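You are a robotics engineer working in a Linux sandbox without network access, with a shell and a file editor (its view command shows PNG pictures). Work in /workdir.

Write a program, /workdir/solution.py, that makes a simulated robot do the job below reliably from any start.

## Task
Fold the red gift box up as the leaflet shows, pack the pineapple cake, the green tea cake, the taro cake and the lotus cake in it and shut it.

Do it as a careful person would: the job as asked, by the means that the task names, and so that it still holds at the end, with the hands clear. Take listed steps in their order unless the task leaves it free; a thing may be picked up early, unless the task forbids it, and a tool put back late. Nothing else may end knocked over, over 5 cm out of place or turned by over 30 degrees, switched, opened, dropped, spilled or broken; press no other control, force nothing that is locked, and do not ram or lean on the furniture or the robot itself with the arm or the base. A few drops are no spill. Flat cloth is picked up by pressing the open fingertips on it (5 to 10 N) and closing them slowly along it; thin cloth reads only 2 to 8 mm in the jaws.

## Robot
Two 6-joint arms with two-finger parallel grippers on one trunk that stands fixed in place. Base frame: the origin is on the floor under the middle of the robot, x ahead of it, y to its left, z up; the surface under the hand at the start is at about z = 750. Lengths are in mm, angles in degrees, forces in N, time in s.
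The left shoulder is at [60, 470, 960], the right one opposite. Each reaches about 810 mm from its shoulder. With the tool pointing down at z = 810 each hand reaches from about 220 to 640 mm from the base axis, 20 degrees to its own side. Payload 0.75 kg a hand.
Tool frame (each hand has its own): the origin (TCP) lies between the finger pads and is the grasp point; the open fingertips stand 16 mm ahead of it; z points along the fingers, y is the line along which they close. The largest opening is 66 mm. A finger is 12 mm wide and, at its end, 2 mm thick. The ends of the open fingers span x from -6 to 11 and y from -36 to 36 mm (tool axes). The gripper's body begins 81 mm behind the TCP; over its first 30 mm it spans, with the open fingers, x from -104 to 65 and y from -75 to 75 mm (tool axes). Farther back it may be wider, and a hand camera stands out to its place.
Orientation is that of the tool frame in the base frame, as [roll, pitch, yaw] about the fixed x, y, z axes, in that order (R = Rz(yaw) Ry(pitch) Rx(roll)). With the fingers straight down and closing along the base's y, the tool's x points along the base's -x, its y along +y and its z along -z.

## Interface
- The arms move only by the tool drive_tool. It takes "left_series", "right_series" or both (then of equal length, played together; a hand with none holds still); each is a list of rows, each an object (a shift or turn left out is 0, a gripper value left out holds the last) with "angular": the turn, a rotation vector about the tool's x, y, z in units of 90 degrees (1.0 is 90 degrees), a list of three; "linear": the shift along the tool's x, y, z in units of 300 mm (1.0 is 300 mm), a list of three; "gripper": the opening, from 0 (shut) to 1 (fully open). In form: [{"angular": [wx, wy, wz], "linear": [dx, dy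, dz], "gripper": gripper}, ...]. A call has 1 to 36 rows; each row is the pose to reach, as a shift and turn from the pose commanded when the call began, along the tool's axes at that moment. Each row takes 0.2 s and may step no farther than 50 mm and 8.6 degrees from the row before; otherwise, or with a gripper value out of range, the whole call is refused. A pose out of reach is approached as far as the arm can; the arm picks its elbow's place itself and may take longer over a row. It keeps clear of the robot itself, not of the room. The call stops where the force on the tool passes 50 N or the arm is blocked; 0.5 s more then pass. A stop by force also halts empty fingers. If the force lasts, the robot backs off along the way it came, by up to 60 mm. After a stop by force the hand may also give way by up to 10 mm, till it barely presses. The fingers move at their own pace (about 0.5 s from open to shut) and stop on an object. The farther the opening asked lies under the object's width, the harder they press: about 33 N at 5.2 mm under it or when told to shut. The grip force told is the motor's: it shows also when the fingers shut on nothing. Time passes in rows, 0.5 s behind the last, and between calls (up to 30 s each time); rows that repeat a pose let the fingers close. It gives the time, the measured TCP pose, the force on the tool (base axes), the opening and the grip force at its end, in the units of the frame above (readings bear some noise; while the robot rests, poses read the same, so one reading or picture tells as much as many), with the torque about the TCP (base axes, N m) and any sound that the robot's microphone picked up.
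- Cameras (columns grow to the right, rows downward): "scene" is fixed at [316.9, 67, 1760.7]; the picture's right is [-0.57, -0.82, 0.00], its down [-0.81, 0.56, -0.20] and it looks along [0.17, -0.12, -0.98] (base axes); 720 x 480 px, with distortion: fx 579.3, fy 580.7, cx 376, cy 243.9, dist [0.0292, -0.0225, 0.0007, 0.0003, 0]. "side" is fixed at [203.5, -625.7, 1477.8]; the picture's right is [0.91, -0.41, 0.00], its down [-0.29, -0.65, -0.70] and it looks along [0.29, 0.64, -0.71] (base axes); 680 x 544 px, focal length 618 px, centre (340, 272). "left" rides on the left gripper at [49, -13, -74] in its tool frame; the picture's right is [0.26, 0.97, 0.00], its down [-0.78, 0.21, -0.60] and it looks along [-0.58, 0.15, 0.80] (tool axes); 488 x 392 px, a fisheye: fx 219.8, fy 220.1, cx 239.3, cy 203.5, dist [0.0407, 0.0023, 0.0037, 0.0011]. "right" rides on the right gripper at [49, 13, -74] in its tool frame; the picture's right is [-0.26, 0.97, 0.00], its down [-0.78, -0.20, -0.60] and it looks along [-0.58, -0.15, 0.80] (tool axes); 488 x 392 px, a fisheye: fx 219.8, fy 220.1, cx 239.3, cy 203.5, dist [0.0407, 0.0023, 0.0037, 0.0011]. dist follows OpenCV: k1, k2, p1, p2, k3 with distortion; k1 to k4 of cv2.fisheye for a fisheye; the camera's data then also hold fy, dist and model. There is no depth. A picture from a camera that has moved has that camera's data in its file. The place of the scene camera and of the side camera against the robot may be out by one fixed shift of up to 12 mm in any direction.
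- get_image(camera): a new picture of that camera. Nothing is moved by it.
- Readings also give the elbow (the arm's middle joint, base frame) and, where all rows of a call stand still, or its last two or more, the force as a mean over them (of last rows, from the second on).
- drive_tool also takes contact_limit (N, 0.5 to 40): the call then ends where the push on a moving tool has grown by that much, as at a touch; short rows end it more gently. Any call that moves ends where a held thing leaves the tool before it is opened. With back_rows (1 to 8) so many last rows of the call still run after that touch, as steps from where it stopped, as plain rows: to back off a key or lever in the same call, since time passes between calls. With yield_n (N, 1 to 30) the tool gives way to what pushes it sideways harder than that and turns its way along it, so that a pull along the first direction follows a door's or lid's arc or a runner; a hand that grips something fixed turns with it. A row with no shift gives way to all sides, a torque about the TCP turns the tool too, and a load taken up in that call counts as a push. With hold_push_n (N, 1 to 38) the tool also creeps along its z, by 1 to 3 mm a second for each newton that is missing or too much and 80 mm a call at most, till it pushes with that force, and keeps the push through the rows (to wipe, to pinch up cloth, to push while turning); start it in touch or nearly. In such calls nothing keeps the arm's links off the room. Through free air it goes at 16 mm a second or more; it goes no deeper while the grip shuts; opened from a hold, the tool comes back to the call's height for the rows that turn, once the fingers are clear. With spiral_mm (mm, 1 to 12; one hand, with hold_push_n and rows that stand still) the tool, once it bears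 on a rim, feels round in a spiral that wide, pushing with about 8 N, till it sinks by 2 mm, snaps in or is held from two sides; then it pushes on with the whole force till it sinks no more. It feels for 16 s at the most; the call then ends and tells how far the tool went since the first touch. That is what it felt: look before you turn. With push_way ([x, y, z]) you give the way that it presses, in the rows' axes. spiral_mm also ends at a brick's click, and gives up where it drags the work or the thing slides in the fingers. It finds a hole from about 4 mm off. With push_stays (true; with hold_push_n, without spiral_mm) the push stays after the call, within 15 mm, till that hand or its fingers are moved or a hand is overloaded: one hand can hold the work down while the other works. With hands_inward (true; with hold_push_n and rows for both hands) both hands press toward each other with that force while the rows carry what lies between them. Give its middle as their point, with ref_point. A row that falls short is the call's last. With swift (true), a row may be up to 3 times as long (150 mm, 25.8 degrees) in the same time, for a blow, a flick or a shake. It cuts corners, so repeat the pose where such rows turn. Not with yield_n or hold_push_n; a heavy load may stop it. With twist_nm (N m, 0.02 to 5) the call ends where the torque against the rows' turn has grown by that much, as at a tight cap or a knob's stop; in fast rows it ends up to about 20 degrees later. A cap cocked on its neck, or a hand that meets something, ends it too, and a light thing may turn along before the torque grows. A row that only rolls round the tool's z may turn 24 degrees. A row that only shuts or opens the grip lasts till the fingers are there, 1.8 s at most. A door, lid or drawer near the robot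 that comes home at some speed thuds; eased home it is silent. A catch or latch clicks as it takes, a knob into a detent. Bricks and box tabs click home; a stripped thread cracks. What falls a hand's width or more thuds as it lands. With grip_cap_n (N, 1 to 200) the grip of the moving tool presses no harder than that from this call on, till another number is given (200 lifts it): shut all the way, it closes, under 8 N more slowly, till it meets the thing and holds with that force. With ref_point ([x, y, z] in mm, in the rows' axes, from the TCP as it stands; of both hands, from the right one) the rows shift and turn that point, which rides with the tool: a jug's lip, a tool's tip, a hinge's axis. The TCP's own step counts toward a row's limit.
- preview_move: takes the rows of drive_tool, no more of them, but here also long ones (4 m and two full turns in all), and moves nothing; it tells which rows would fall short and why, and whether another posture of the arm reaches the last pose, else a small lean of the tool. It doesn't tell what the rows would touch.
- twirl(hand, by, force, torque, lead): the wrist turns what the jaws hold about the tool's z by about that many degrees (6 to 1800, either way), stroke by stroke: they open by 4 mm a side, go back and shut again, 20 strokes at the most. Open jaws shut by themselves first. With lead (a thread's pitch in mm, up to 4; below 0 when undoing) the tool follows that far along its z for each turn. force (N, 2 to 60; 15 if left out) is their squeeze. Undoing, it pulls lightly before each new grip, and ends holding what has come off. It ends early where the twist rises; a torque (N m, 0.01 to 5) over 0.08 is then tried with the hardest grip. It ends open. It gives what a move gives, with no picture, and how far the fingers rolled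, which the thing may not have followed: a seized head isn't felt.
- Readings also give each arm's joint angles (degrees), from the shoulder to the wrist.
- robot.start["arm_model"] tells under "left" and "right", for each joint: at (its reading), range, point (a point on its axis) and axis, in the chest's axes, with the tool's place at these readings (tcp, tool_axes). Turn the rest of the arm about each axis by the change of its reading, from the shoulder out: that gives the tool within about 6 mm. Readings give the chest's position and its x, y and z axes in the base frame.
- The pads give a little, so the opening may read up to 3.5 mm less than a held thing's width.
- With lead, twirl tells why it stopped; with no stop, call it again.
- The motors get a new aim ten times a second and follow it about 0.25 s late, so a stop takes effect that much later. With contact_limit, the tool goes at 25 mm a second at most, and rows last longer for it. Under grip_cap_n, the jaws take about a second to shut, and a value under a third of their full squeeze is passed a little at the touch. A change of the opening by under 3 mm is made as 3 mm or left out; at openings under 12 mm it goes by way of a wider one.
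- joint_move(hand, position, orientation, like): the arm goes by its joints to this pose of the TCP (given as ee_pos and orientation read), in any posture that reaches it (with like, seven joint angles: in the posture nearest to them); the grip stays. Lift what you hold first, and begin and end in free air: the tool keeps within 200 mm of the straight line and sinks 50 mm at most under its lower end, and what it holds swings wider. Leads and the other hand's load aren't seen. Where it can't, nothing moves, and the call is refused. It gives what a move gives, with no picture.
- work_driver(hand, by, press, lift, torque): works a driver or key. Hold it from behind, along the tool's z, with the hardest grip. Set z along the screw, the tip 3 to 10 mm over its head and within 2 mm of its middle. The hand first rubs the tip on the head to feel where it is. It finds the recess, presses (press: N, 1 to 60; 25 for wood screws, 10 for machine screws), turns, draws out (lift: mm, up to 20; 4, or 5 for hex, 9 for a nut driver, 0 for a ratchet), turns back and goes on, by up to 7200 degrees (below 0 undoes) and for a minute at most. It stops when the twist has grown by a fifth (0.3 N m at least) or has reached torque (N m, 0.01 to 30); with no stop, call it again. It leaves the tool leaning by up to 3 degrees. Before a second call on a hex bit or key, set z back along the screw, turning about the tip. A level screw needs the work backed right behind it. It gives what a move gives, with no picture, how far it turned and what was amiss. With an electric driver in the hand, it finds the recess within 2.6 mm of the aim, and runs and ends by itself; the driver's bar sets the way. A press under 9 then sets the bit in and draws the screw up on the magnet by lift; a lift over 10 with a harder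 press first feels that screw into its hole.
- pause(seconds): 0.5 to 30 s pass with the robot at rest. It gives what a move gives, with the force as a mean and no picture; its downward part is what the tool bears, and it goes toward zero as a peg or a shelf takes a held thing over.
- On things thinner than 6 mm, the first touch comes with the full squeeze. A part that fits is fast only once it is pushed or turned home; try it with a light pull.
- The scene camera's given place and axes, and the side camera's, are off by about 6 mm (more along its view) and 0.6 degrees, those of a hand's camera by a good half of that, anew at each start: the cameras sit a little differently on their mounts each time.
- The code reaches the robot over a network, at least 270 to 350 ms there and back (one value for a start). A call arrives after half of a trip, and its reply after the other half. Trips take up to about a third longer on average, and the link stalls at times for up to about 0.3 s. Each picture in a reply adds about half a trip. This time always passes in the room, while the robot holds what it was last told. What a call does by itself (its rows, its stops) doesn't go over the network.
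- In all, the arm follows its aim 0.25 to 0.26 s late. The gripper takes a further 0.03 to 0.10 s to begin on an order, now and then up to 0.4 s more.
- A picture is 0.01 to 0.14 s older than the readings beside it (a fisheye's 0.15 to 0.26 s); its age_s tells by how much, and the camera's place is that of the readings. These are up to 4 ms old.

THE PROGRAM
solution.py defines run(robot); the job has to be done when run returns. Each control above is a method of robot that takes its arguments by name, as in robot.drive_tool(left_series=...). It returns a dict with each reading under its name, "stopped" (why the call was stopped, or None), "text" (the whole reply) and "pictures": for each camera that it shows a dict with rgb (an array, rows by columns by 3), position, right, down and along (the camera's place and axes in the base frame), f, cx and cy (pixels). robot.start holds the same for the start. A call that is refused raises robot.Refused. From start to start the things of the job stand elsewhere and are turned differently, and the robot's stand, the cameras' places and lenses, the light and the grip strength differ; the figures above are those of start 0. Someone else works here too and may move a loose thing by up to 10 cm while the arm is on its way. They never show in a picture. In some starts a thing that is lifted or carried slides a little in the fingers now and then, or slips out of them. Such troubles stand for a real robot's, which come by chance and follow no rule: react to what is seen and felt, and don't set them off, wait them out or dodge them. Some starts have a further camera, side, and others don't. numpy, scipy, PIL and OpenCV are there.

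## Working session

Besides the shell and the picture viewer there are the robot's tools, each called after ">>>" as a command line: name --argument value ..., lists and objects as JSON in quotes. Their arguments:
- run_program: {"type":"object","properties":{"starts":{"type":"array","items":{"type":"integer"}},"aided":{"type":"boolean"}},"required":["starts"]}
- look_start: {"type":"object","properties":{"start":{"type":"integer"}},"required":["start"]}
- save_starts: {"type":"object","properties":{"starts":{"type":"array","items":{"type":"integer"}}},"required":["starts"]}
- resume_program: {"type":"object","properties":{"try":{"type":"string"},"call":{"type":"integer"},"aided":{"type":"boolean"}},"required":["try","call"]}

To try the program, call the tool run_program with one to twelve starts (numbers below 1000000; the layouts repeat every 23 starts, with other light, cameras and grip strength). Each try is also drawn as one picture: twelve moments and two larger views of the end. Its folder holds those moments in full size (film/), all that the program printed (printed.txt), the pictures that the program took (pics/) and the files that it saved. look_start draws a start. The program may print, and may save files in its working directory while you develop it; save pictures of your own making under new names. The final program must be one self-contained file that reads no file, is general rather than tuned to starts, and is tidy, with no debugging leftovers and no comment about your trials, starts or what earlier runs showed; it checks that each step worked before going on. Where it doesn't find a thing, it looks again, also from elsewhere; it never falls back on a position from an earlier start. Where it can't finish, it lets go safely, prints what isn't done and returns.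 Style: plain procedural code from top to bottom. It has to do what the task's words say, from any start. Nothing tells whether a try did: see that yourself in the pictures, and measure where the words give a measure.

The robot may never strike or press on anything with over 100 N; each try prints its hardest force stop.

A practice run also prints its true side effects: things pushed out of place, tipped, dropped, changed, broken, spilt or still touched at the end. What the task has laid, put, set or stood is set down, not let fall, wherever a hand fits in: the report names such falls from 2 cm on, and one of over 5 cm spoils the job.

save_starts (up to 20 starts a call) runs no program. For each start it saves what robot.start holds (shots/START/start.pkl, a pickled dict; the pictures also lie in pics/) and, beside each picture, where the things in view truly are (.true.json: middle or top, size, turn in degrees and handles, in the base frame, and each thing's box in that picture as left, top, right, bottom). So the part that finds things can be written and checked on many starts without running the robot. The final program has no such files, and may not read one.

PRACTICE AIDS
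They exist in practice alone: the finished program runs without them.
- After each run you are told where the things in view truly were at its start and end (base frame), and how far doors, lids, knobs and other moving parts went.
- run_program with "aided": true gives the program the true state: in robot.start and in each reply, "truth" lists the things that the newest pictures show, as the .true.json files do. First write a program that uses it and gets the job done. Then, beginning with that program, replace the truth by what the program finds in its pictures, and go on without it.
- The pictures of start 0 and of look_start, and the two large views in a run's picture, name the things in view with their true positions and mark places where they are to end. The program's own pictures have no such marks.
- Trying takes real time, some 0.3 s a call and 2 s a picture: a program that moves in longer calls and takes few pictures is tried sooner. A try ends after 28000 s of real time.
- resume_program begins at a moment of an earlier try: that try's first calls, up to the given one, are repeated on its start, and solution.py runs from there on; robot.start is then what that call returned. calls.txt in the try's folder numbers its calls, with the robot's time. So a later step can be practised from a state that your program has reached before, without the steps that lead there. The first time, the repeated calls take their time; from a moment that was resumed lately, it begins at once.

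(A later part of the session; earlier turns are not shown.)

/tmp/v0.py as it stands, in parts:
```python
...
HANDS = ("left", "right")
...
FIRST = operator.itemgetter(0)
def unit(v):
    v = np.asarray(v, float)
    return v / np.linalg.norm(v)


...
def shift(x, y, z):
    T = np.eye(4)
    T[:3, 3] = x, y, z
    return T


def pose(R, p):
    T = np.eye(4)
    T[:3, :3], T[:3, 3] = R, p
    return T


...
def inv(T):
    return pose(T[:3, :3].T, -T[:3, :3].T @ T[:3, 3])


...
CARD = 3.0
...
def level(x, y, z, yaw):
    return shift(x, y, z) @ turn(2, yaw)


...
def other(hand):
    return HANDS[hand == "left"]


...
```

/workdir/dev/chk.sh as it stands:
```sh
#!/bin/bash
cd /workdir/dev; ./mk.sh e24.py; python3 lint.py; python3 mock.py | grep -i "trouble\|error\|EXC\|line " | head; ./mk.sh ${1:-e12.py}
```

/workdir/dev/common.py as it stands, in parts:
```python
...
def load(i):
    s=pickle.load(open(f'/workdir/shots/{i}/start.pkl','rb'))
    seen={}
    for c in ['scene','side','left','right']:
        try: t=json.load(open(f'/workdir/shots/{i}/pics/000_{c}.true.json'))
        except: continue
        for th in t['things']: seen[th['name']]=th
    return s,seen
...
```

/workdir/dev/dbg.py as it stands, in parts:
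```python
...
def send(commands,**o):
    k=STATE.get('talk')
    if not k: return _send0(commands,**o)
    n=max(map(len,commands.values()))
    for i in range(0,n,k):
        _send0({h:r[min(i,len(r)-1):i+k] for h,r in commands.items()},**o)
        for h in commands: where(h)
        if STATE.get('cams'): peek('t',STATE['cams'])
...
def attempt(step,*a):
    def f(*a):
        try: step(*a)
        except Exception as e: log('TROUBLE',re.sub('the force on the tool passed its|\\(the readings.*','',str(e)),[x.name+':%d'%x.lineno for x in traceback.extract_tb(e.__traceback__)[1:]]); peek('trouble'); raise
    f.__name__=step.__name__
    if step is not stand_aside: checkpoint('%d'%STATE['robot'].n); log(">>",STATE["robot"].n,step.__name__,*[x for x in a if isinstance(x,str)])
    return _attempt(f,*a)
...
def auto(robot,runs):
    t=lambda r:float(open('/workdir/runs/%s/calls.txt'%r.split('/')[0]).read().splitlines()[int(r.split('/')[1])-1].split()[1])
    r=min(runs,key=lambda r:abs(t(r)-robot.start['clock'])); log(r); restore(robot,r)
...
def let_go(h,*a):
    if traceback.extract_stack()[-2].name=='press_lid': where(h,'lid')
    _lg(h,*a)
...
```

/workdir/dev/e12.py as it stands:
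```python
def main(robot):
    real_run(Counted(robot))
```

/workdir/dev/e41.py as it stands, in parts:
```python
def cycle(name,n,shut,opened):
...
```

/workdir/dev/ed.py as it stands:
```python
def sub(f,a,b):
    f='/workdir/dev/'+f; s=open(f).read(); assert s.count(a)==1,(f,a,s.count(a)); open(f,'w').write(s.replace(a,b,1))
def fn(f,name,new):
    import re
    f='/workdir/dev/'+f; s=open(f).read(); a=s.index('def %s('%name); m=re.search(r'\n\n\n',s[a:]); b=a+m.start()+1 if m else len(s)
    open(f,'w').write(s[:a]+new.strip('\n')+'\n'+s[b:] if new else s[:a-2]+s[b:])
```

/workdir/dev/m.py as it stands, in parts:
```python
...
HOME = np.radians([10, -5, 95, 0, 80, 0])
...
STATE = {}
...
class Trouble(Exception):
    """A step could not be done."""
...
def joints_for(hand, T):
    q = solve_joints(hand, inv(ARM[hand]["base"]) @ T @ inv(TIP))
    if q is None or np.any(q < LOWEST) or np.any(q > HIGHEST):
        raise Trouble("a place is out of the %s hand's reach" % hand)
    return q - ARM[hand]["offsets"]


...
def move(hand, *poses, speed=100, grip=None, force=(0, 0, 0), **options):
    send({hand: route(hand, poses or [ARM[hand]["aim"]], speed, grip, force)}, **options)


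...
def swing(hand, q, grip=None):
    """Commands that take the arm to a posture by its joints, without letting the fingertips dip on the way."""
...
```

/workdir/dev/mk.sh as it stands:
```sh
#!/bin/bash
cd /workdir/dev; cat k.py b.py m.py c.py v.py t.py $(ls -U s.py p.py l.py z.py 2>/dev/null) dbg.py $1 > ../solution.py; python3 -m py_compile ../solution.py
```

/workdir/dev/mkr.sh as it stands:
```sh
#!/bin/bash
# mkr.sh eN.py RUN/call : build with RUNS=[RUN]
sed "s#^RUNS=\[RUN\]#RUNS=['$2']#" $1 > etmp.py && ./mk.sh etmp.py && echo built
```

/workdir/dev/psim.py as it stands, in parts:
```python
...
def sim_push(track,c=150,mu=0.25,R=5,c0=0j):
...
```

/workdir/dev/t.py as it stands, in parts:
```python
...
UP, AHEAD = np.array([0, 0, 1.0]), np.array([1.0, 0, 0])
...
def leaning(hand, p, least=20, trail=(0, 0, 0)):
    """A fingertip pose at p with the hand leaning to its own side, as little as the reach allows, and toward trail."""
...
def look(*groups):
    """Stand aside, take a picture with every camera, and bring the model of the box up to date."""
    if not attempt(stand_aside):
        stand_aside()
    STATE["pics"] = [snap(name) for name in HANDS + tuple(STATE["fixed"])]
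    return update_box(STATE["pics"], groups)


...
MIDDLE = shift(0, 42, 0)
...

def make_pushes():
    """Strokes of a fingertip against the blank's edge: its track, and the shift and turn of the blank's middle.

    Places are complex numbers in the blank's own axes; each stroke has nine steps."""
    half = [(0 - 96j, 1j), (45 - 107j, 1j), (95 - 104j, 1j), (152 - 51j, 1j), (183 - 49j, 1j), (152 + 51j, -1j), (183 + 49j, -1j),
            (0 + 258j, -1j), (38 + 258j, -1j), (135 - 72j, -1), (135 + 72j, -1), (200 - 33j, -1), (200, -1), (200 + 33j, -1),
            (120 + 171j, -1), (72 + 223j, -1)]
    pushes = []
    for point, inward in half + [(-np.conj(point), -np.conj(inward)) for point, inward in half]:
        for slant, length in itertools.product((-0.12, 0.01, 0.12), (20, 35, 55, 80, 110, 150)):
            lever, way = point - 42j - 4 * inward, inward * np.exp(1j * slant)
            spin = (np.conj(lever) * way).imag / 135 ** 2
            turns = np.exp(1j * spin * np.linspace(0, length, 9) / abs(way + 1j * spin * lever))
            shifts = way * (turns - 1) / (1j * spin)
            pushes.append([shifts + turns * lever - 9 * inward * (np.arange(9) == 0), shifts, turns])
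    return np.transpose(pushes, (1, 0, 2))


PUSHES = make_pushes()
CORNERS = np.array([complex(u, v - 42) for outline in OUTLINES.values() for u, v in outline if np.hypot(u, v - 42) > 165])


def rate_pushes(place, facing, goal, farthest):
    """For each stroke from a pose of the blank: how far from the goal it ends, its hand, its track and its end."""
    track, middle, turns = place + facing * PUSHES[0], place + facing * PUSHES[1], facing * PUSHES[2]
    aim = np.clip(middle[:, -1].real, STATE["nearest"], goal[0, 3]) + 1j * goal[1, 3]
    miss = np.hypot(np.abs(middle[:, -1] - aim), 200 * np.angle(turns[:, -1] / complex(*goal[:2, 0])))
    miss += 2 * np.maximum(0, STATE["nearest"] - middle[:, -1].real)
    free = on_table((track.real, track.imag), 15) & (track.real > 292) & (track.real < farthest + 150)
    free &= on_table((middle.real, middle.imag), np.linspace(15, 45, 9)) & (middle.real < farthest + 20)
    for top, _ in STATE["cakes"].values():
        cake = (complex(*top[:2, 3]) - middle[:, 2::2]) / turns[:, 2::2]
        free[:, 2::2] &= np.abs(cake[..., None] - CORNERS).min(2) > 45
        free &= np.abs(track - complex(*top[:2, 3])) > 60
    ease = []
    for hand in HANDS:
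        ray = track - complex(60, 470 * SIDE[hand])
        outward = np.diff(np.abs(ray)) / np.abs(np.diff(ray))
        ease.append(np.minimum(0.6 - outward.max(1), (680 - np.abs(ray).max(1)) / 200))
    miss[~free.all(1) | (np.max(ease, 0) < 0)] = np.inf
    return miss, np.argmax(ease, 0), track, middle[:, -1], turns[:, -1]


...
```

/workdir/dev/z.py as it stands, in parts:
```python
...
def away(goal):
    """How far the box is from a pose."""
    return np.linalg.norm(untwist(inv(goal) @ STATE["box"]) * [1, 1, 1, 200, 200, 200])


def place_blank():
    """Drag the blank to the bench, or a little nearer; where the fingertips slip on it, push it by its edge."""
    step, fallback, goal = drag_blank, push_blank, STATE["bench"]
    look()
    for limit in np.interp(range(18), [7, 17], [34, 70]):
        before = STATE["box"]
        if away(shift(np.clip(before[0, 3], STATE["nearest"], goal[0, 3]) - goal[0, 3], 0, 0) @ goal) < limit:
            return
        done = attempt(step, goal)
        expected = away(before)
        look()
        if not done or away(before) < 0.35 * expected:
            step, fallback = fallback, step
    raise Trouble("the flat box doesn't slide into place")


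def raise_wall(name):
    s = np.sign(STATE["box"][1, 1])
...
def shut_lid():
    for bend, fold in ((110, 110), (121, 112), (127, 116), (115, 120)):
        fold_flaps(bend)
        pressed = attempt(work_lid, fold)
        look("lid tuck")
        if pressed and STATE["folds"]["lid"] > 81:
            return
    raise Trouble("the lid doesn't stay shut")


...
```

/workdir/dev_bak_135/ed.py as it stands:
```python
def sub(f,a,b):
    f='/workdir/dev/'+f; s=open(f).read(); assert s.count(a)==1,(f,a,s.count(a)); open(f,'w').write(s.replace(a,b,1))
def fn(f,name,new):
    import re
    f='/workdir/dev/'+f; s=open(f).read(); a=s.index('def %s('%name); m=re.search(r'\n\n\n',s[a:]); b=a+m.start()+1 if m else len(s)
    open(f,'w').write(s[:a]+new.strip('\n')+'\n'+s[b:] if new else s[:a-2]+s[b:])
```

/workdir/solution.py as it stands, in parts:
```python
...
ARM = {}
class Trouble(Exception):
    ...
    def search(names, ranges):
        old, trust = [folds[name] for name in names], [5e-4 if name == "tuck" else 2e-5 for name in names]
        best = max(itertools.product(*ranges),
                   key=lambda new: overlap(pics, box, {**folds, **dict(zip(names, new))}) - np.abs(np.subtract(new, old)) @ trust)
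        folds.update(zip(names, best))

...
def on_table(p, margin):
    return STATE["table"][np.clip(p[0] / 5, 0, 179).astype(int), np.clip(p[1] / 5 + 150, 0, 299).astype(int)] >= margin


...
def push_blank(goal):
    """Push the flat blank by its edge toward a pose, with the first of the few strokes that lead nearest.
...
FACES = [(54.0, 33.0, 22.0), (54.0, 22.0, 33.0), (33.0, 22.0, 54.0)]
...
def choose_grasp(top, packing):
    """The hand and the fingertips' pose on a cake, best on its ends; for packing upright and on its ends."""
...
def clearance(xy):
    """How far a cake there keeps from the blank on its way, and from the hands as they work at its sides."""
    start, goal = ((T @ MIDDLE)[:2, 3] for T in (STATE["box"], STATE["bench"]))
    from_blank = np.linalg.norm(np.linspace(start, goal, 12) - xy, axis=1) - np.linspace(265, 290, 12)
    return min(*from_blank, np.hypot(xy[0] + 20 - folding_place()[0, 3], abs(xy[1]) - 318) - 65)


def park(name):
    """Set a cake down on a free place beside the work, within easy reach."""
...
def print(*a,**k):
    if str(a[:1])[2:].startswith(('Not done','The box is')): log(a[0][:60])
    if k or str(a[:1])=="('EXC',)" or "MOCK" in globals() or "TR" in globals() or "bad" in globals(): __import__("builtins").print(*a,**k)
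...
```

```bash
cd /workdir/dev && sed -i 's/((110, 110), (121, 112), (127, 116), (115, 120))/((113, 110), (122, 112), (128, 116), (110, 120))/' z.py; for s in 1064 1071; do echo == $s; sed -n '/place_blank/,/raise_wall/p' ../runs/194_start$s/log.txt | grep -v "^#\|^   !" | cut -c1-170; done; cat ../runs/195_start1064/log.txt | cut -c1-200
```

```text
== 1064
>> 103 place_blank
look 0.85 (0s) box [ 404.2 -165.4  753.2] -56.1 moved [-0.2 -0.1 -0. ] 
>> 109 drag_blank
TROUBLE stopped in row 2 (right hand): the force on the tool changed by as much as was asked; the commanded pose now lies on the row's line, as far along as the tool got 
look 0.85 (0s) box [ 404.2 -165.5  753.2] -56.0 moved [ 0. -0.  0.] 
>> 130 push_blank
TROUBLE stopped in row 8 (right hand): the force on the tool changed by as much as was asked; the commanded pose now lies on the row's line, as far along as the tool got 
look 0.85 (0s) box [ 404.2 -165.3  753.2] -56.0 moved [-0.1  0.1  0. ] 
>> 149 drag_blank
TROUBLE stopped in row 3 (right hand): the force on the tool changed by as much as was asked; the commanded pose now lies on the row's line, as far along as the tool got 
look 0.85 (0s) box [ 404.4 -165.4  753.2] -56.0 moved [ 0.1  0.  -0. ] 
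>> 170 push_blank
look 0.85 (0s) box [338.8 -84.4 753.2] -37.1 moved [ 7.9 -8.7  0.2] 
>> 181 push_blank
TROUBLE stopped in row 15 (right hand): the force on the tool changed by as much as was asked; the commanded pose now lies on the row's line, as far along as the tool got
look 0.85 (0s) box [347.1 -92.9 753.2] -45.1 moved [11.7 -1.8 -8. ] 
>> 200 drag_blank
TROUBLE stopped in row 2 (right hand): the force on the tool changed by as much as was asked; the commanded pose now lies on the row's line, as far along as the tool got 
look 0.85 (0s) box [347.  -92.8 753.2] -45.1 moved [-0.1 -0.   0. ] 
>> 221 push_blank
look 0.86 (0s) box [ 370.8 -122.6  753.2] -50.5 moved [-55.8  -6.8   4.6] 
>> 232 push_blank
look 0.85 (0s) box [ 361.1 -102.   753.2] -56.8 moved [ 2.4  2.1 -0.1] 
>> 243 push_blank
TROUBLE stopped in row 21 (right hand): the force on the tool changed by as much as was asked; the commanded pose now lies on the row's line, as far along as the tool got
look 0.86 (0s) box [335.1 -60.2 753.2] -48.3 moved [-49.2   1.2   8.5] 
>> 262 drag_blank
TROUBLE stopped in row 3 (right hand): the force on the tool changed by as much as was asked; the commanded pose now lies on the row's line, as far along as the tool got 
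look 0.85 (0s) box [335.2 -60.4 753.2] -48.2 moved [ 0.2 -0.1  0.1] 
>> 283 push_blank
TROUBLE stopped in row 12 (right hand): the force on the tool changed by as much as was asked; the commanded pose now lies on the row's line, as far along as the tool got
look 0.85 (0s) box [328.7 -48.9 753.2] -45.1 moved [-12.9   2.8   3.1] 
>> 302 drag_blank
TROUBLE stopped in row 2 (right hand): the force on the tool changed by as much as was asked; the commanded pose now lies on the row's line, as far along as the tool got 
look 0.85 (0s) box [328.7 -49.  753.2] -45.1 moved [ 0.1 -0.1  0. ] 
>> 323 push_blank
look 0.85 (0s) box [313.4 -46.4 753.2] -28.8 moved [ -0.3 -10.3   0.6] 
>> 334 push_blank
look 0.85 (0s) box [309.1 -46.7 753.2] -24.1 moved [-0.1 -3.   0.7] 
>> 345 push_blank
look 0.84 (0s) box [301.2 -43.3 753.2] -22.4 moved [ 6.5 -2.1 -0.8] 
>> 356 push_blank
look 0.84 (0s) box [297.5 -52.5 753.2] -21.8 moved [-1.5  7.4 -1.3] 
>> 367 push_blank
look 0.84 (0s) box [292.2 -55.7 753.2] -26.2 moved [-1.6  1.9 -0.3] 
>> 378 push_blank
TROUBLE the flat box is out of reach ['push_blank:890']
look 0.84 (0s) box [292.2 -55.8 753.2] -26.2 moved [ 0.  -0.1  0. ] 
TROUBLE the flat box doesn't slide into place ['place_blank:1729']
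Not done: bring the flat box to hand; raise the front wall; 
CHECKPOINT end call 406
== 1071
>> 138 place_blank
look 0.83 (0s) box [396.8 -42.3 742.1] 27.2 moved [-0.  0.  0.] 
>> 144 drag_blank
TROUBLE stopped in row 8 (left hand): the force on the tool changed by as much as was asked; the commanded pose now lies on the row's line, as far along as the tool got [
look 0.83 (0s) box [396.2 -42.6 742.1] 27.0 moved [-0.6 -0.  -0.2] 
>> 165 push_blank
look 0.83 (0s) box [373.6  -4.  742.1] 15.6 moved [7.1 3.1 3.6] 
>> 176 push_blank
look 0.83 (0s) box [369.5   8.4 742.1] 12.5 moved [-0.2 -0.5  0.2] 
>> 187 push_blank
look 0.83 (0s) box [357.5  40.4 742.1] 9.0 moved [ 4.5 -7.6  4.7] 
>> 198 push_blank
TROUBLE stopped in row 8 (left hand): the force on the tool changed by as much as was asked; the commanded pose now lies on the row's line, as far along as the tool got [
look 0.82 (0s) box [358.   37.8 742.1] 9.0 moved [ 0.1 -2.6  0. ] 
>> 217 drag_blank
TROUBLE stopped in row 5 (left hand): the force on the tool changed by as much as was asked; the commanded pose now lies on the row's line, as far along as the tool got [
look 0.83 (0s) box [357.7  38.  742.1] 9.0 moved [-0.3  0.3 -0. ] 
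>> 238 push_blank
look 0.83 (0s) box [363.8 -32.4 742.1] 12.0 moved [-4.2  3.2 -3.1] 
>> 249 push_blank
look 0.83 (0s) box [361.6 -22.6 742.1] 11.7 moved [-1.2 -8.6  1.2] 
>> 260 push_blank
look 0.83 (0s) box [359.3 -11.3 742.1] 11.3 moved [-1.2 -7.2  1.2] 
>> 271 push_blank
look 0.82 (0s) box [353.   16.5 742.1] 6.6 moved [ 1.7 -1.  -0.3] 
>> 282 push_blank
TROUBLE stopped in row 8 (left hand): the force on the tool changed by as much as was asked; the commanded pose now lies on the row's line, as far along as the tool got [
look 0.82 (0s) box [353.2  16.5 742.1] 6.6 moved [ 0.2 -0.  -0. ] 
>> 301 drag_blank
TROUBLE stopped in row 5 (left hand): the force on the tool changed by as much as was asked; the commanded pose now lies on the row's line, as far along as the tool got [
look 0.82 (0s) box [353.1  16.5 742.1] 6.6 moved [-0.   0.1 -0. ] 
>> 322 push_blank
look 0.83 (0s) box [357.2 -50.2 742.1] 9.8 moved [-2.5  6.8 -2.9] 
>> 333 raise_wall front
194_start1064/109
>> 109 drag_blank
   pre l at [-99.5 175.   46.4] aim [-100.  175.   44.] F [-9.3 -2.4  1.5] w 0.0
   pre r at [ 65.6 -80.6  43.2] aim [ 66. -80.  44.] F [-0.7 -3.6  1.7] w 0.0
   pre l at [-100.8  175.2    3.5] aim [-100.  175.    4.] F [3.7 0.5 8.5] w 0.0
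   pre r at [ 63.9 -82.5   3.7] aim [ 66. -80.   4.] F [ 0.5 -5.9 15.7] w 0.0
rows 18 [42. 62. 45. 16. 62. 32.] [ 22.  24. 122.  40.  33.  -5.]
0 l at [470.  42. 754.] lag [  2.  -1. -12.] F [ 8. -7. -1.] r at [ 372. -264.  757.] lag [-13. -16.  -3.] F [-26. -22.  33.]
TROUBLE force ['drag_blank:817', 'send:2011']
#0 trouble:  | box None
   pre l at [-137.3  169.4    1.9] aim [-135.3  170.2    2.7] F [ 3.2  1.2 -3.1] w 0.0
   pre r at [ 63.3 -81.1   7.1] aim [ 63.8 -82.    5.7] F [-0.6  1.  -4.1] w 0.0
   pre l at [-154.4  183.1   93.3] aim [-153.9  183.7   94.2] F [ 6.   2.  -2.4] w 0.0
   pre r at [ 84.  -92.9  98.2] aim [ 84.5 -92.5  97.1] F [ 0.  -0.9 -3.5] w 0.0
   pre l at [-456.9  336.5  296.1] aim [-457.2  336.7  299.2] F [ 3.3  2.9 -0.3] w 65.8
   pre r at [ 216.1 -117.6  292.7] aim [ 215.8 -116.8  298.8] F [ 0.3  0.1 -2.5] w 65.8
look 0.85 (0s) box [ 404.5 -165.1  753.2] -56.0 moved [-0.1  0.4  0.1] 
#1 look:  | box None
CHECKPOINT end call 130
```

```bash
cd /workdir/dev; grep -l hold_push e*.py
```

```text
(no output)
```

```bash
cd /workdir/dev && cp t.py t_v4.py && PYTHONPATH=. python3 - <<'E'
from ed import *
fn('t.py','make_pushes','''def make_strokes(starts, run_up):
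    """Strokes of one fingertip that takes the blank along: its track, and the shift and turn of the blank's middle.

    A start is a place and a direction, as complex numbers in the blank's own axes; each stroke has nine steps."""
    strokes = []
    for (point, way), length in itertools.product(np.vstack([starts, -np.conj(starts)]), (20, 35, 55, 80, 110, 150)):
        lever = point - 42j
        spin = (np.conj(lever) * way).imag / 135 ** 2
        turns = np.exp(1j * spin * np.linspace(0, length, 9) / abs(way + 1j * spin * lever))
        shifts = way * (turns - 1) / (1j * spin)
        strokes.append([shifts + turns * lever - run_up * way * (np.arange(9) == 0), shifts, turns])
    return np.transpose(strokes, (1, 0, 2))
''')
sub('t.py','PUSHES = make_pushes()\n','''EDGES = [(0 - 96j, 1j), (45 - 107j, 1j), (95 - 104j, 1j), (152 - 51j, 1j), (183 - 49j, 1j), (152 + 51j, -1j), (183 + 49j, -1j),
         (0 + 258j, -1j), (38 + 258j, -1j), (135 - 72j, -1), (135 + 72j, -1), (200 - 33j, -1), (200, -1), (200 + 33j, -1),
         (120 + 171j, -1), (72 + 223j, -1)]
SPOTS = [30 - 80j, 105 - 78j, 30 - 20j, 110, 175, 10 + 40j, 45 + 80j, 105 + 78j, 30 + 150j, 98 + 172j, 30 + 235j]
PUSHES = make_strokes([(point - 4 * inward, inward * np.exp(1j * slant)) for point, inward in EDGES for slant in (-0.12, 0.01, 0.12)], 9)
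PULLS = make_strokes([(point, np.exp(1j * (np.angle(point - 42j) + slant))) for point in SPOTS for slant in np.linspace(-1.7, 1.71, 7)], 0)
''')
sub('t.py','def rate_pushes(place, facing, goal, farthest):','def rate_strokes(place, facing, goal, farthest, pulling):')
sub('t.py','''    track, middle, turns = place + facing * PUSHES[0], place + facing * PUSHES[1], facing * PUSHES[2]
''','''    strokes = PULLS if pulling else PUSHES
    track, middle, turns = place + facing * strokes[0], place + facing * strokes[1], facing * strokes[2]
''')
sub('t.py','np.minimum(0.6 - outward.max(1)','np.minimum((0.1 if pulling else 0.6) - outward.max(1)')
fn('t.py','push_blank','''def stroke_blank(goal, pulling):
    """Pull the flat blank by its face, or push it by its edge, with the first of the few strokes that lead nearest to a pose.

    The fingertips trail behind the hand and hardly move away from the shoulder, so that they don't wedge against the table."""
    start, goal = STATE["box"] @ MIDDLE, goal @ MIDDLE
    farthest = max(start[0, 3], goal[0, 3] + 25)
    miss, hands, tracks, places, facings = rate_strokes(complex(*start[:2, 3]), complex(*start[:2, 0]), goal, farthest, pulling)
    plans = beam = [(miss[i], i, places[i], facings[i]) for i in np.argsort(miss)[:max(1, np.isfinite(miss).sum())]]
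    for toll in (14, 24, 32):
        longer = []
        for _, first, *end in beam:
            further, _, _, *ends = rate_strokes(*end, goal, farthest, pulling)
            longer += [(further[i] + toll, first, ends[0][i], ends[1][i]) for i in np.argsort(further)[:6]]
        beam = sorted(longer, key=FIRST)[:100]
        plans = plans + beam
    strokes = list(dict.fromkeys(plan[1] for plan in sorted(plans, key=lambda plan: plan[0] + 0.1 * miss[plan[1]])))
    for best, trail in itertools.product(strokes[:12], (0.4, 0.2, 0)):
        hand = HANDS[hands[best]]
        points = np.array([(p.real, p.imag, start[2, 3] + CARD * pulling) for p in tracks[best]])
        way = unit(points[-1] - points[0])
        poses = [leaning(hand, p, 0, trail * way) for p in points]
        if np.isfinite(miss[best]) and all(T is not None for T in poses):
            break
    else:
        raise Trouble("the flat box is out of reach")
    poses, press = [shift(0, 0, 5 * abs(T[2, 0]) - 1) @ T for T in poses], 7 if pulling else 1.5
    send({hand: swing(hand, joints_for(hand, shift(0, 0, 40) @ poses[0]), 0), other(hand): swing(other(hand), HOME)})
    move(hand, poses[0], speed=40, force=-press * UP)
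    move(hand, *poses, speed=25, force=1.5 * way - press * UP, contact_limit=30 if pulling else 20)
    let_go(hand, 40)
    STATE["box"] = level(places[best].real, places[best].imag, start[2, 3], np.angle(facings[best])) @ inv(MIDDLE)
''')
fn('z.py','place_blank','''def place_blank():
    """Bring the blank to the bench, or a little nearer: with both hands, else by pulls, else by pushes."""
    goal = STATE["bench"]
    means = itertools.cycle([(drag_blank, goal), (stroke_blank, goal, True), (stroke_blank, goal, False)])
    step = next(means)
    look()
    for limit in np.interp(range(24), [8, 23], [34, 70]):
        before = STATE["box"]
        if away(shift(np.clip(before[0, 3], STATE["nearest"], goal[0, 3]) - goal[0, 3], 0, 0) @ goal) < limit:
            return
        done = attempt(*step)
        expected = away(before)
        look()
        if not done or away(before) < 0.35 * expected:
            step = next(means)
    raise Trouble("the flat box doesn't slide into place")
''')
E
sed -i 's/\*\[x for x in a if isinstance(x,str)\])$/*[x for x in a if isinstance(x,(str,bool))])/' dbg.py; grep -n "isinstance(x,(str" dbg.py | cut -c1-60
cat > e79.py <<'E'
def main(robot):
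    auto(robot,RUNS); place_blank()
RUNS=[RUN]
E
./chk.sh && ./mkr.sh e79.py 194_start1064/109
```

```text
82:    if step is not stand_aside: checkpoint('%d'%STATE['ro
undefined set() unused set()
  File "/workdir/dev/mock.py", line 40, in <module>
  File "<string>", line 2028, in main
NameError: name 'work_tuck' is not defined. Did you mean: 'turn_tuck'?
built
```

```bash
cd /workdir/dev && cat chk.sh mock.py; grep -ln "work_tuck" *.py | tr '\n' ' '
```

```text
#!/bin/bash
cd /workdir/dev; ./mk.sh e24.py; python3 lint.py; python3 mock.py | grep -i "trouble\|error\|EXC\|line " | head; ./mk.sh ${1:-e12.py}
import os,sys
os.makedirs('/tmp/mock',exist_ok=True); os.chdir('/tmp/mock')
exec(open('/workdir/solution.py').read()); exec(open('/workdir/dev/geo.py').read())
MOCK=True
class Mock:
    start={}; n=0; Refused=KeyError
    def drive_tool(s,**k): return {'stopped':None,'text':''}
    pause=drive_tool
def note(r):
    for h in HANDS: ARM[h]['q']=ARM[h]['wanted']; r[h+'_contact_force']=[0,0,0]; r[h+'_finger_force']=3; r[h+'_grip_width']=max(8,ARM[h]['grip'])
    STATE['reply']=r
    return r
_send=send; _cf=command_for; _Q={}; _ims=[]
def command_for(h,T,f):
    C=_cf(h,T,f); _Q[C.tobytes()]=ARM[h]['wanted']; return C
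def send(commands,**o):
    n=max(map(len,commands.values())); worst={}
    for i in sorted(set(range(0,n,2))|{n-1}):
        S={}
        for h in HANDS:
            if h in commands: C,g=commands[h][min(i,len(commands[h])-1)]; S[h]=arm_solids(h,_Q[C.tobytes()],g)
            else: S[h]=arm_solids(h,ARM[h]['wanted'],ARM[h]['grip'])
        res={'hands':(gap(S['left'],S['right']),10)}
        for h in commands:
            res['plat '+h]=(gap(S[h],PLAT),25)
            body=[s for s in S[h] if not s[0].startswith('fing')]
            res['table '+h]=(min((round(apply(T,s[0])[:,2].min()-STATE['box'][2,3]),k) for k,T,s in body),26)
            res['box '+h]=(gap(body,box_solids(STATE['folds'])),5)
            if any(f.name in('look','go') for f in traceback.extract_stack()): res['fing '+h]=(gap(S[h],box_solids(STATE['folds'])),10)
        for k,(g,lim) in res.items():
            if g[0]<lim and g<worst.get(k,(1e9,)): worst[k]=g+(f'{i+1}/{n}',)
    if worst: print('  WARN',[f'{f.name}:{f.lineno}' for f in traceback.extract_stack()[1:-1] if f.name not in('move',)],worst)
    _send(commands,**o)
log=print; checkpoint=lambda n:0; where=lambda *a:0
def peek(l,*a):
    if 'v' in sys.argv: print(l,*[np.degrees(ARM[h]['q']).round() for h in HANDS])
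    if l in sys.argv:
        S=sum((arm_solids(h,ARM[h]['wanted'],ARM[h]['grip']) for h in HANDS),[])+box_solids(STATE['folds'])
        _ims.append(np.hstack([draw(S,e) for e in ([0,0,1],[0,-1,.25],[1,.1,.3])]))
try: main(Mock()); print('mock ok')
except Exception: print(traceback.format_exc()[-900:])
if _ims: cv2.imwrite('/workdir/v/mock.png',np.vstack(_ims))
an45.py e14.py e24.py l_v3.py l_v4.py z_v4.py 
```

>>> resume_program --try "194_start1064" --call 109

```text
start 1064: the program ran to its end; ended at 839 s after 332 calls; force stops 0; side effects: none; picture: runs/199_start1064/film.png
truly, at the start (base frame, mm): red gift box middle [400.0, -163.0, 755.0], turned -56.0 degrees; pineapple cake middle [513.0, 206.0, 764.0], turned 11.0 degrees; red gift box inside top [403.0, -161.0, 756.0], turned -56.0 degrees; green tea cake middle [588.0, 127.0, 764.0], turned -1.0 degrees; taro cake middle [369.0, -386.0, 764.0], turned -53.0 degrees; lotus cake middle [606.0, -351.0, 764.0], turned 29.0 degrees; red gift box right front ear middle [395.0, -297.0, 755.0], turned to -0.0 degrees (shut 90.0, open 0.0); red gift box right outer wall middle [464.0, -258.0, 755.0], turned to -0.0 degrees (shut 90.0, open 0.0); red gift box right wall top middle [481.0, -283.0, 755.0], turned to 0.0 degrees (shut 90.0, open 0.0); red gift box front wall middle [333.0, -208.0, 755.0], turned to 0.0 degrees (shut 90.0, open 0.0); red gift box right inner wall middle [497.0, -307.0, 755.0], turned to 0.0 degrees (shut 90.0, open 0.0); red gift box left inner wall middle [302.0, -19.0, 755.0], turned to 0.0 degrees (shut 90.0, open 0.0); red gift box left wall top middle [318.0, -43.0, 755.0], turned to 0.0 degrees (shut 90.0, open 0.0); red gift box left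 back ear middle [404.0, -29.0, 755.0], turned to 0.0 degrees (shut 90.0, open 0.0); red gift box left outer wall middle [335.0, -68.0, 755.0], turned to -0.0 degrees (shut 90.0, open 0.0); red gift box left lid wing middle [479.0, 6.0, 755.0], turned to 0.0 degrees (shut 90.0, open 0.0)
truly, at the end (base frame, mm): red gift box middle [310.0, -51.0, 755.0], turned -11.0 degrees; pineapple cake middle [336.0, 400.0, 764.0], turned 10.0 degrees; red gift box inside top [310.0, -47.0, 757.0], turned -11.0 degrees; green tea cake middle [475.0, 340.0, 764.0], turned 29.0 degrees; taro cake middle [340.0, -415.0, 764.0], turned -53.0 degrees; lotus cake middle [606.0, -351.0, 764.0], turned 29.0 degrees; red gift box tuck flap middle [354.0, 179.0, 755.0], turned to 0.0 degrees (shut 90.0, open 0.0); red gift box front wall middle [294.0, -130.0, 755.0], turned to 0.0 degrees (shut 90.0, open 0.0); red gift box lid middle [340.0, 106.0, 755.0], turned to -0.0 degrees (shut 90.0, open 0.0); red gift box right front ear middle [401.0, -149.0, 755.0], turned to 0.1 degrees (shut 90.0, open 0.0); red gift box left lid wing middle [246.0, 125.0, 755.0], turned to 0.0 degrees (shut 90.0, open 0.0); red gift box right lid wing middle [435.0, 88.0, 755.0], turned to 0.0 degrees (shut 90.0, open 0.0); red gift box back wall middle [325.0, 28.0, 755.0], turned to -0.0 degrees (shut 90.0, open 0.0); red gift box right outer wall middle [422.0, -73.0, 755.0], turned to 0.0 degrees (shut 90.0, open 0.0); red gift box right wall top middle [452.0, -79.0, 755.0], turned to 0.2 degrees (shut 90.0, open 0.0); red gift box left front ear middle [188.0, -108.0, 755.0], turned to -0.1 degrees (shut 90.0, open 0.0)
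truly, parts that move: red gift box right front ear turns from 90 (shut) to 0 (open) degrees: -0 at the start, -0 to 0.1 on the way, 0.1 at the end; red gift box right outer wall turns from 90 (shut) to 0 (open) degrees: -0 at the start, -0 to 0.1 on the way, 0 at the end; red gift box right wall top turns from 90 (shut) to 0 (open) degrees: 0 at the start, -0.1 to 0.2 on the way, 0.2 at the end; red gift box front wall turns from 90 (shut) to 0 (open) degrees: 0 at the start, 0 to 0.1 on the way, 0 at the end; red gift box right inner wall turns from 90 (shut) to 0 (open) degrees: 0 at the start, -0.1 to 0.1 on the way, 0.1 at the end; red gift box left inner wall turns from 90 (shut) to 0 (open) degrees: 0 at the start, 0 to 0.1 on the way, 0.1 at the end; red gift box left wall top turns from 90 (shut) to 0 (open) degrees: 0 at the start, 0 to 0.1 on the way, 0 at the end; red gift box left back ear turns from 90 (shut) to 0 (open) degrees: 0 at the start, 0 to 0 on the way, 0 at the end
```

```bash
cd /workdir/dev && grep -v "^#\|^   !" ../runs/199_start1064/log.txt | cut -c1-170
```

```text
194_start1064/109
look 0.85 (0s) box [ 404.2 -165.5  753.2] -56.1 moved [ 0.1 -0.1  0. ] 
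>> 114 drag_blank
TROUBLE stopped in row 2 (right hand): the force on the tool changed by as much as was asked; the commanded pose now lies on the row's line, as far along as the tool got 
look 0.85 (0s) box [ 404.4 -165.6  753.2] -56.1 moved [ 0.2  0.1 -0. ] 
>> 135 stroke_blank True
look 0.84 (0s) box [ 404.  -164.6  753.2] -55.7 moved [ 59.7 -48.  -25.8] 
>> 146 stroke_blank False
look 0.85 (0s) box [346.  -36.1 753.2] -53.8 moved [ 3.6 15.5 -5.3] 
>> 157 stroke_blank False
look 0.85 (0s) box [335.7 -45.8 753.2] -51.4 moved [ 0.9 -0.3 -0.3] 
>> 168 stroke_blank False
look 0.85 (0s) box [311.5 -45.3 753.2] -20.8 moved [  2.4 -21.3   1. ] 
>> 179 stroke_blank False
look 0.85 (0s) box [308.4 -46.1 753.2] -16.1 moved [ 1.  -2.6  0.8] 
>> 190 stroke_blank False
look 0.85 (0s) box [305.2 -47.1 753.2] -11.2 moved [ 0.8 -2.6  1. ] 
>> 201 stroke_blank False
look 0.84 (0s) box [291.8 -55.7 753.2] -23.7 moved [-5.2  6.6 -1.4] 
>> 212 stroke_blank False
TROUBLE the flat box is out of reach ['stroke_blank:892']
look 0.84 (0s) box [291.8 -55.8 753.2] -23.7 moved [ 0. -0. -0.] 
>> 229 drag_blank
TROUBLE stopped in row 3 (right hand): the force on the tool changed by as much as was asked; the commanded pose now lies on the row's line, as far along as the tool got 
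look 0.84 (0s) box [291.9 -55.7 753.2] -23.7 moved [0.1 0.1 0. ] 
>> 250 stroke_blank True
look 0.87 (0s) box [308.2 -50.9 753.2] -17.5 moved [-55.  -27.9 -16.2] 
>> 261 stroke_blank False
look 0.85 (0s) box [305.6 -51.4 753.2] -12.5 moved [ 1.3 -2.   1.1] 
>> 272 stroke_blank False
look 0.84 (0s) box [291.5 -60.4 753.2] -25.0 moved [-5.4  5.8 -1.3] 
>> 283 stroke_blank False
TROUBLE the flat box is out of reach ['stroke_blank:892']
look 0.84 (0s) box [291.4 -60.5 753.2] -25.0 moved [-0.  -0.1  0. ] 
>> 300 drag_blank
TROUBLE stopped in row 3 (right hand): the force on the tool changed by as much as was asked; the commanded pose now lies on the row's line, as far along as the tool got 
look 0.84 (0s) box [291.5 -60.4 753.2] -24.9 moved [0.  0.1 0. ] 
>> 321 stroke_blank True
look 0.87 (0s) box [302.6 -59.8 753.2] -21.8 moved [-60.1 -32.1 -19.3] 
>> 332 stroke_blank False
look 0.84 (0s) box [297.6 -59.4 753.2] -16.7 moved [ 0.9 -2.4  1.2] 
>> 343 stroke_blank False
TROUBLE the flat box is out of reach ['stroke_blank:892']
look 0.84 (0s) box [297.7 -59.4 753.2] -16.7 moved [ 0.  0. -0.] 
>> 360 drag_blank
TROUBLE stopped in row 3 (right hand): the force on the tool changed by as much as was asked; the commanded pose now lies on the row's line, as far along as the tool got 
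look 0.84 (0s) box [297.8 -59.4 753.2] -16.7 moved [ 0.1  0.1 -0. ] 
>> 381 stroke_blank True
look 0.87 (0s) box [298.2 -58.6 753.2] -16.2 moved [-76.1 -58.2 -16.3] 
>> 392 stroke_blank False
TROUBLE the flat box is out of reach ['stroke_blank:892']
look 0.84 (0s) box [298.3 -58.5 753.2] -16.1 moved [0.  0.1 0. ] 
>> 409 drag_blank
TROUBLE stopped in row 4 (right hand): the force on the tool changed by as much as was asked; the commanded pose now lies on the row's line, as far along as the tool got 
look 0.84 (0s) box [298.4 -58.5 753.2] -16.1 moved [ 0.1  0.1 -0. ] 
>> 430 stroke_blank True
look 0.87 (0s) box [314.3 -52.8 753.2] -11.2 moved [-54.8 -29.2 -17.5] 
CHECKPOINT end call 441
```

```bash
cd /workdir/dev && cp t.py t_v5pull.py && cp t_v4.py t.py; cat psim.py; grep -n "work_tuck" e24.py
```

```text
from scipy import ndimage as ND
_m=np.zeros((800,800),np.uint8)
for o in OUTLINES.values(): cv2.fillPoly(_m,[np.int32([(u+400,v-42+400) for u,v in o])],1)
_m=cv2.morphologyEx(_m,cv2.MORPH_CLOSE,np.ones((7,7)))
SD=ND.gaussian_filter(ND.distance_transform_edt(1-_m)-ND.distance_transform_edt(_m),1.5); GY,GX=np.gradient(SD)
def sim_push(track,c=150,mu=0.25,R=5,c0=0j):
    pts=np.concatenate([np.linspace(a,b,int(abs(b-a))+2)[1:] for a,b in zip(track,track[1:])]); p,t=0j,1+0j
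    for f in pts:
        q=(f-p)/t; i,j=int(round(q.imag+400)),int(round(q.real+400))
        if not(0<=i<800 and 0<=j<800): continue
        pen=R-SD[i,j]
        if pen>0 and 'last' in dir():
            n=-complex(GX[i,j],GY[i,j]); n/=abs(n)+1e-9; r=q-c0; v=(f-last)/t
            A=lambda F:F+1j*r*(np.conj(r)*F).imag/c**2
            M=np.array([[A(1).real,A(1j).real],[A(1).imag,A(1j).imag]]); F=complex(*np.linalg.solve(M,[v.real,v.imag]))
            F=n*np.exp(1j*np.clip(np.angle(F/(n+1e-9)),-mu,mu)); F*=min(pen,2)/max((A(F)/(n+1e-9)).real,0.3)
            w=(np.conj(r)*F).imag/c**2; p+=t*(F-1j*w*c0); t*=np.exp(1j*w)
        last=f
    return p,t
18:    step(work_wing,'left','wing+'); step(work_wing,'right','wing-'); step(work_tuck); step(work_lid,110)
```

```bash
cd /workdir/dev && sed -i "s/step(work_tuck)/step(turn_tuck,(0,221,68),(-53,113),(-30,60))/" e24.py && PYTHONPATH=. python3 - <<'E'
from ed import *
import re
src=open('z_v4.py').read(); m=re.search(r'def place_blank.*?\n\n\n',src,re.S)
fn('z.py','place_blank',m[0].rstrip()+'\n')
E
cat > an55.py <<'E'
import common,os,sys,multiprocessing as mp
os.environ['OMP_NUM_THREADS']='1'
exec(open('/workdir/solution.py').read()); exec(open('psim.py').read())
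import builtins; print=builtins.print
L=pickle.load(open('/tmp/lay.pkl','rb'))
send=lambda *a,**k:0; swing=lambda *a,**k:[]; set_down=send; release=send; let_go=send
TR=[]
def move(h,*p,**k):
    if len(p)>3: TR[:]=[complex(*T[:2,3]) for T in p]
def pick(name,packing):
    top,size=STATE['cakes'][name]; c=choose_grasp(top,packing)
    if c is None: raise Trouble('reach')
    h,g=c; ARM[h]['aim']=shift(0,0,34)@top@g; return c
def one(i):
    B0,tab,T=L[i]; rng=np.random.default_rng(i)
    for h in HANDS: ARM[h]=dict(base=np.eye(4),offsets=np.zeros(6))
    STATE['box']=B0; STATE['table']=tab
    STATE["nearest"] = next((x for x in range(362, 450, 5) if on_table((x, 0), 65)), 450)
    x = max(STATE["nearest"], min((STATE["box"] @ MIDDLE)[0, 3] - 25, 405)); lid = np.sign(STATE["box"][1, 1])
    goal=STATE["bench"] = level(x, -30 * lid, STATE["box"][2, 3], np.pi * (lid < 0))
    if os.path.exists('/tmp/pk%d'%i): STATE['cakes']=pickle.load(open('/tmp/pk%d'%i,'rb'))
    else:
        STATE['cakes']={n:(level(*t['centre'][:2],t['centre'][2]+11,np.radians(t['yaw'])),FACES[0]) for n,t in T.items() if 'cake' in n}
        for n,(top,_) in sorted(STATE['cakes'].items(),key=lambda kv:kv[1][0][0,3]):
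            if clearance(top[:2,3])<0: park(n)
        pickle.dump(STATE['cakes'],open('/tmp/pk%d'%i,'wb'))
    out=[]; r='FAIL'; t0=time.time()
    for limit in np.interp(range(18), [7, 17], [34, 70]):
        b=STATE['box']; a=away(shift(np.clip(b[0, 3], STATE["nearest"], goal[0, 3]) - goal[0, 3], 0, 0) @ goal); out.append(int(a))
        if a<limit: r='ok'; break
        try: push_blank(goal)
        except Trouble: r='REACH'; break
        M=b@MIDDLE; p,f=complex(*M[:2,3]),complex(*M[:2,0])
        q,t=sim_push([(z-p)/f for z in TR],c=rng.uniform(120,165),mu=rng.uniform(.3,.8))
        STATE['box']=M@level(q.real,q.imag,0,np.angle(t))@inv(MIDDLE)
    b=STATE['box']
    return '%d (%d,%d,%d) %s %s end (%d,%d,%d) %.1fs'%(i,*B0[:2,3],np.degrees(np.arctan2(B0[1,0],B0[0,0])),r,out,*b[:2,3],np.degrees(np.arctan2(b[1,0],b[0,0])),(time.time()-t0)/len(out))
with mp.Pool(2) as P:
    for s in P.imap(one,[int(a) for a in sys.argv[1:]] or range(len(L))): print(s)
E
./mk.sh e12.py; time OMP_NUM_THREADS=1 python3 an55.py
```

```text
0 (452,-95,48) ok [188, 103, 44, 81, 2] end (365,-28,0) 0.6s
1 (420,152,-68) ok [299, 237, 103, 27] end (409,-39,-7) 0.5s
2 (396,18,-35) ok [131, 109, 55, 79, 4] end (363,-26,0) 0.7s
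3 (425,109,113) ok [254, 167, 153, 23] end (382,39,-177) 0.6s
4 (414,-7,16) ok [70, 61, 52, 3] end (362,-33,0) 0.5s
5 (327,13,-96) ok [295, 263, 264, 213, 204, 98, 98, 90, 21] end (349,23,-175) 0.6s
6 (400,-163,-56) ok [236, 176, 108, 93, 6] end (356,-29,0) 0.6s
7 (411,58,-169) ok [50, 30] end (390,56,176) 0.3s
8 (376,-95,-3) ok [67, 65, 11] end (362,-39,-1) 0.4s
9 (341,117,-70) ok [285, 261, 196, 93, 111, 19] end (376,-19,1) 0.7s
10 (355,-42,-85) ok [297, 253, 253, 217, 171, 170, 53, 76, 11] end (362,-32,-3) 0.6s
11 (436,163,92) ok [341, 268, 237, 110, 10] end (371,37,-177) 0.7s
12 (402,71,-165) ok [67, 51, 2] end (372,27,179) 0.4s
13 (399,-41,28) ok [105, 59, 47, 55, 38, 30] end (346,-52,3) 0.5s
14 (379,-52,-49) ok [172, 145, 121, 18] end (380,-14,-2) 0.6s
15 (284,-51,-125) ok [222, 161, 143, 60, 103, 6] end (367,30,-179) 0.7s
16 (389,74,-69) ok [262, 202, 169, 127, 110, 7] end (392,-30,-2) 0.6s
17 (398,-68,-11) ok [56, 35, 5] end (369,-27,1) 0.4s
18 (437,-1,57) ok [209, 205, 174, 138, 9] end (359,-31,2) 0.6s
19 (295,-14,-82) ok [294, 309, 263, 208, 202, 130, 156, 106, 145, 108, 55, 91, 35] end (353,4,-1) 0.7s
20 (533,-2,87) REACH [330, 216, 169, 108, 58, 45, 53] end (373,9,10) 0.5s
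21 (356,37,-89) ok [317, 282, 207, 193, 140, 81, 81, 55, 9] end (353,-28,-1) 0.6s
22 (432,128,-70) ok [292, 164, 163, 55, 6] end (362,-28,-1) 0.6s
real	0m39.814s
user	1m16.723s
sys	0m0.165s
```

```bash
cd /workdir/dev && PYTHONPATH=. python3 - <<'E'
from ed import *
sub('an55.py',"B0,tab,T=L[i]; rng=np.random.default_rng(i)","rng=np.random.default_rng(i); i%=23; B0,tab,T=L[i]")
sub('an55.py',"    out=[]; r='FAIL'","    STATE['box']=B0@level(*rng.normal(0,8,2),0,rng.normal(0,.04))\n    out=[]; r='FAIL'")
sub('an55.py',"[(z-p)/f for z in TR]","[(z-p)/f+e for e in [complex(*rng.normal(0,1.5,2))] for z in TR[:9 if rng.random()<.75 else rng.integers(3,9)]]")
sub('an55.py',"    for s in P.imap(one,[int(a) for a in sys.argv[1:]] or range(len(L))): print(s)","""    R=P.map(one,[int(a) for a in sys.argv[1:]] or range(69),1)
    [print(s) for s in R if ' ok ' not in s or s.count(',')>15]; print('mean',np.mean([s.count(',')-4 for s in R]),R[0][-5:])""")
E
OMP_NUM_THREADS=1 python3 an55.py; PYTHONPATH=. python3 - <<'E'
from ed import *
fn('t.py','make_pushes','''def make_pushes():
    """Strokes of a fingertip against the blank's edge: its track, and the shift and turn of the blank's middle.

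    Places are complex numbers in the blank's own axes; each stroke has nine steps."""
    half = [(2, -96, 70), (45, -107, 90), (95, -104, 90), (122, -96, 120), (135, -75, 180), (137, -57, 135), (175, -49, 90),
            (200, -28, 180), (200, 28, 180), (175, 49, 270), (137, 57, 225), (135, 75, 180), (110, 135, 150), (120, 171, 180),
            (100, 197, 250), (81, 208, 220), (72, 228, 180), (30, 258, 270)]
    pushes = []
    for u, v, inward in half + [(-u, v, 180 - inward) for u, v, inward in half]:
        for slant, length in itertools.product((-15, 0.5, 15), (20, 35, 55, 80, 110, 150)):
            normal, way = np.exp(1j * np.radians([inward, inward + slant]))
            lever = complex(u, v - 42) - 4 * normal
            spin = (np.conj(lever) * way).imag / 135 ** 2
            turns = np.exp(1j * spin * np.linspace(0, length, 9) / abs(way + 1j * spin * lever))
            shifts = way * (turns - 1) / (1j * spin)
            pushes.append([shifts + turns * lever - 9 * normal * (np.arange(9) == 0), shifts, turns])
    return np.transpose(pushes, (1, 0, 2))
''')
E
./mk.sh e12.py; OMP_NUM_THREADS=1 python3 an55.py
```

```text
20 (533,-2,87) REACH [337, 274, 194, 149, 138, 126, 99, 89, 106] end (382,37,23) 0.5s
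21 (356,37,-89) ok [331, 316, 296, 212, 209, 199, 184, 94, 110, 101, 66, 71, 15] end (353,-39,-2) 0.7s
21 (356,37,-89) ok [313, 302, 281, 262, 226, 201, 190, 171, 160, 149, 116, 93, 77, 27] end (352,-26,-7) 0.6s
5 (327,13,-96) ok [296, 322, 291, 267, 236, 152, 162, 154, 149, 94, 57, 78, 22] end (348,37,-175) 0.6s
6 (400,-163,-56) ok [233, 196, 134, 127, 108, 103, 135, 98, 42, 63, 97, 56, 12] end (359,-18,0) 0.6s
19 (295,-14,-82) ok [285, 286, 245, 237, 228, 214, 196, 123, 84, 131, 92, 61, 19] end (352,-20,4) 0.7s
mean 5.173913043478261  0.5s
6 (400,-163,-56) ok [233, 130, 62, 37, 42, 50, 69, 84, 71, 66, 78, 70, 76, 6] end (357,-31,-1) 0.7s
mean 4.2898550724637685  0.6s
```

```bash
cd /workdir/dev && PYTHONPATH=. python3 - <<'E'
from ed import *
fn('z.py','place_blank','''def place_blank():
    """Drag the blank to the bench, or a little nearer; where the fingertips slip or stick on it, push it by its edge."""
    means, goal = itertools.cycle([drag_blank] + 4 * [push_blank]), STATE["bench"]
    step = next(means)
    look()
    for limit in np.interp(range(24), [3, 23], [34, 70]):
        before = STATE["box"]
        if away(shift(np.clip(before[0, 3], STATE["nearest"], goal[0, 3]) - goal[0, 3], 0, 0) @ goal) < limit:
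            return
        done = attempt(step, goal)
        expected = away(before)
        look()
        if not done or away(before) < 0.35 * expected:
            step = next(means)
    raise Trouble("the flat box doesn't slide into place")
''')
E
./chk.sh && ./mkr.sh e79.py 194_start1064/109
```

```text
undefined set() unused set()
built
```

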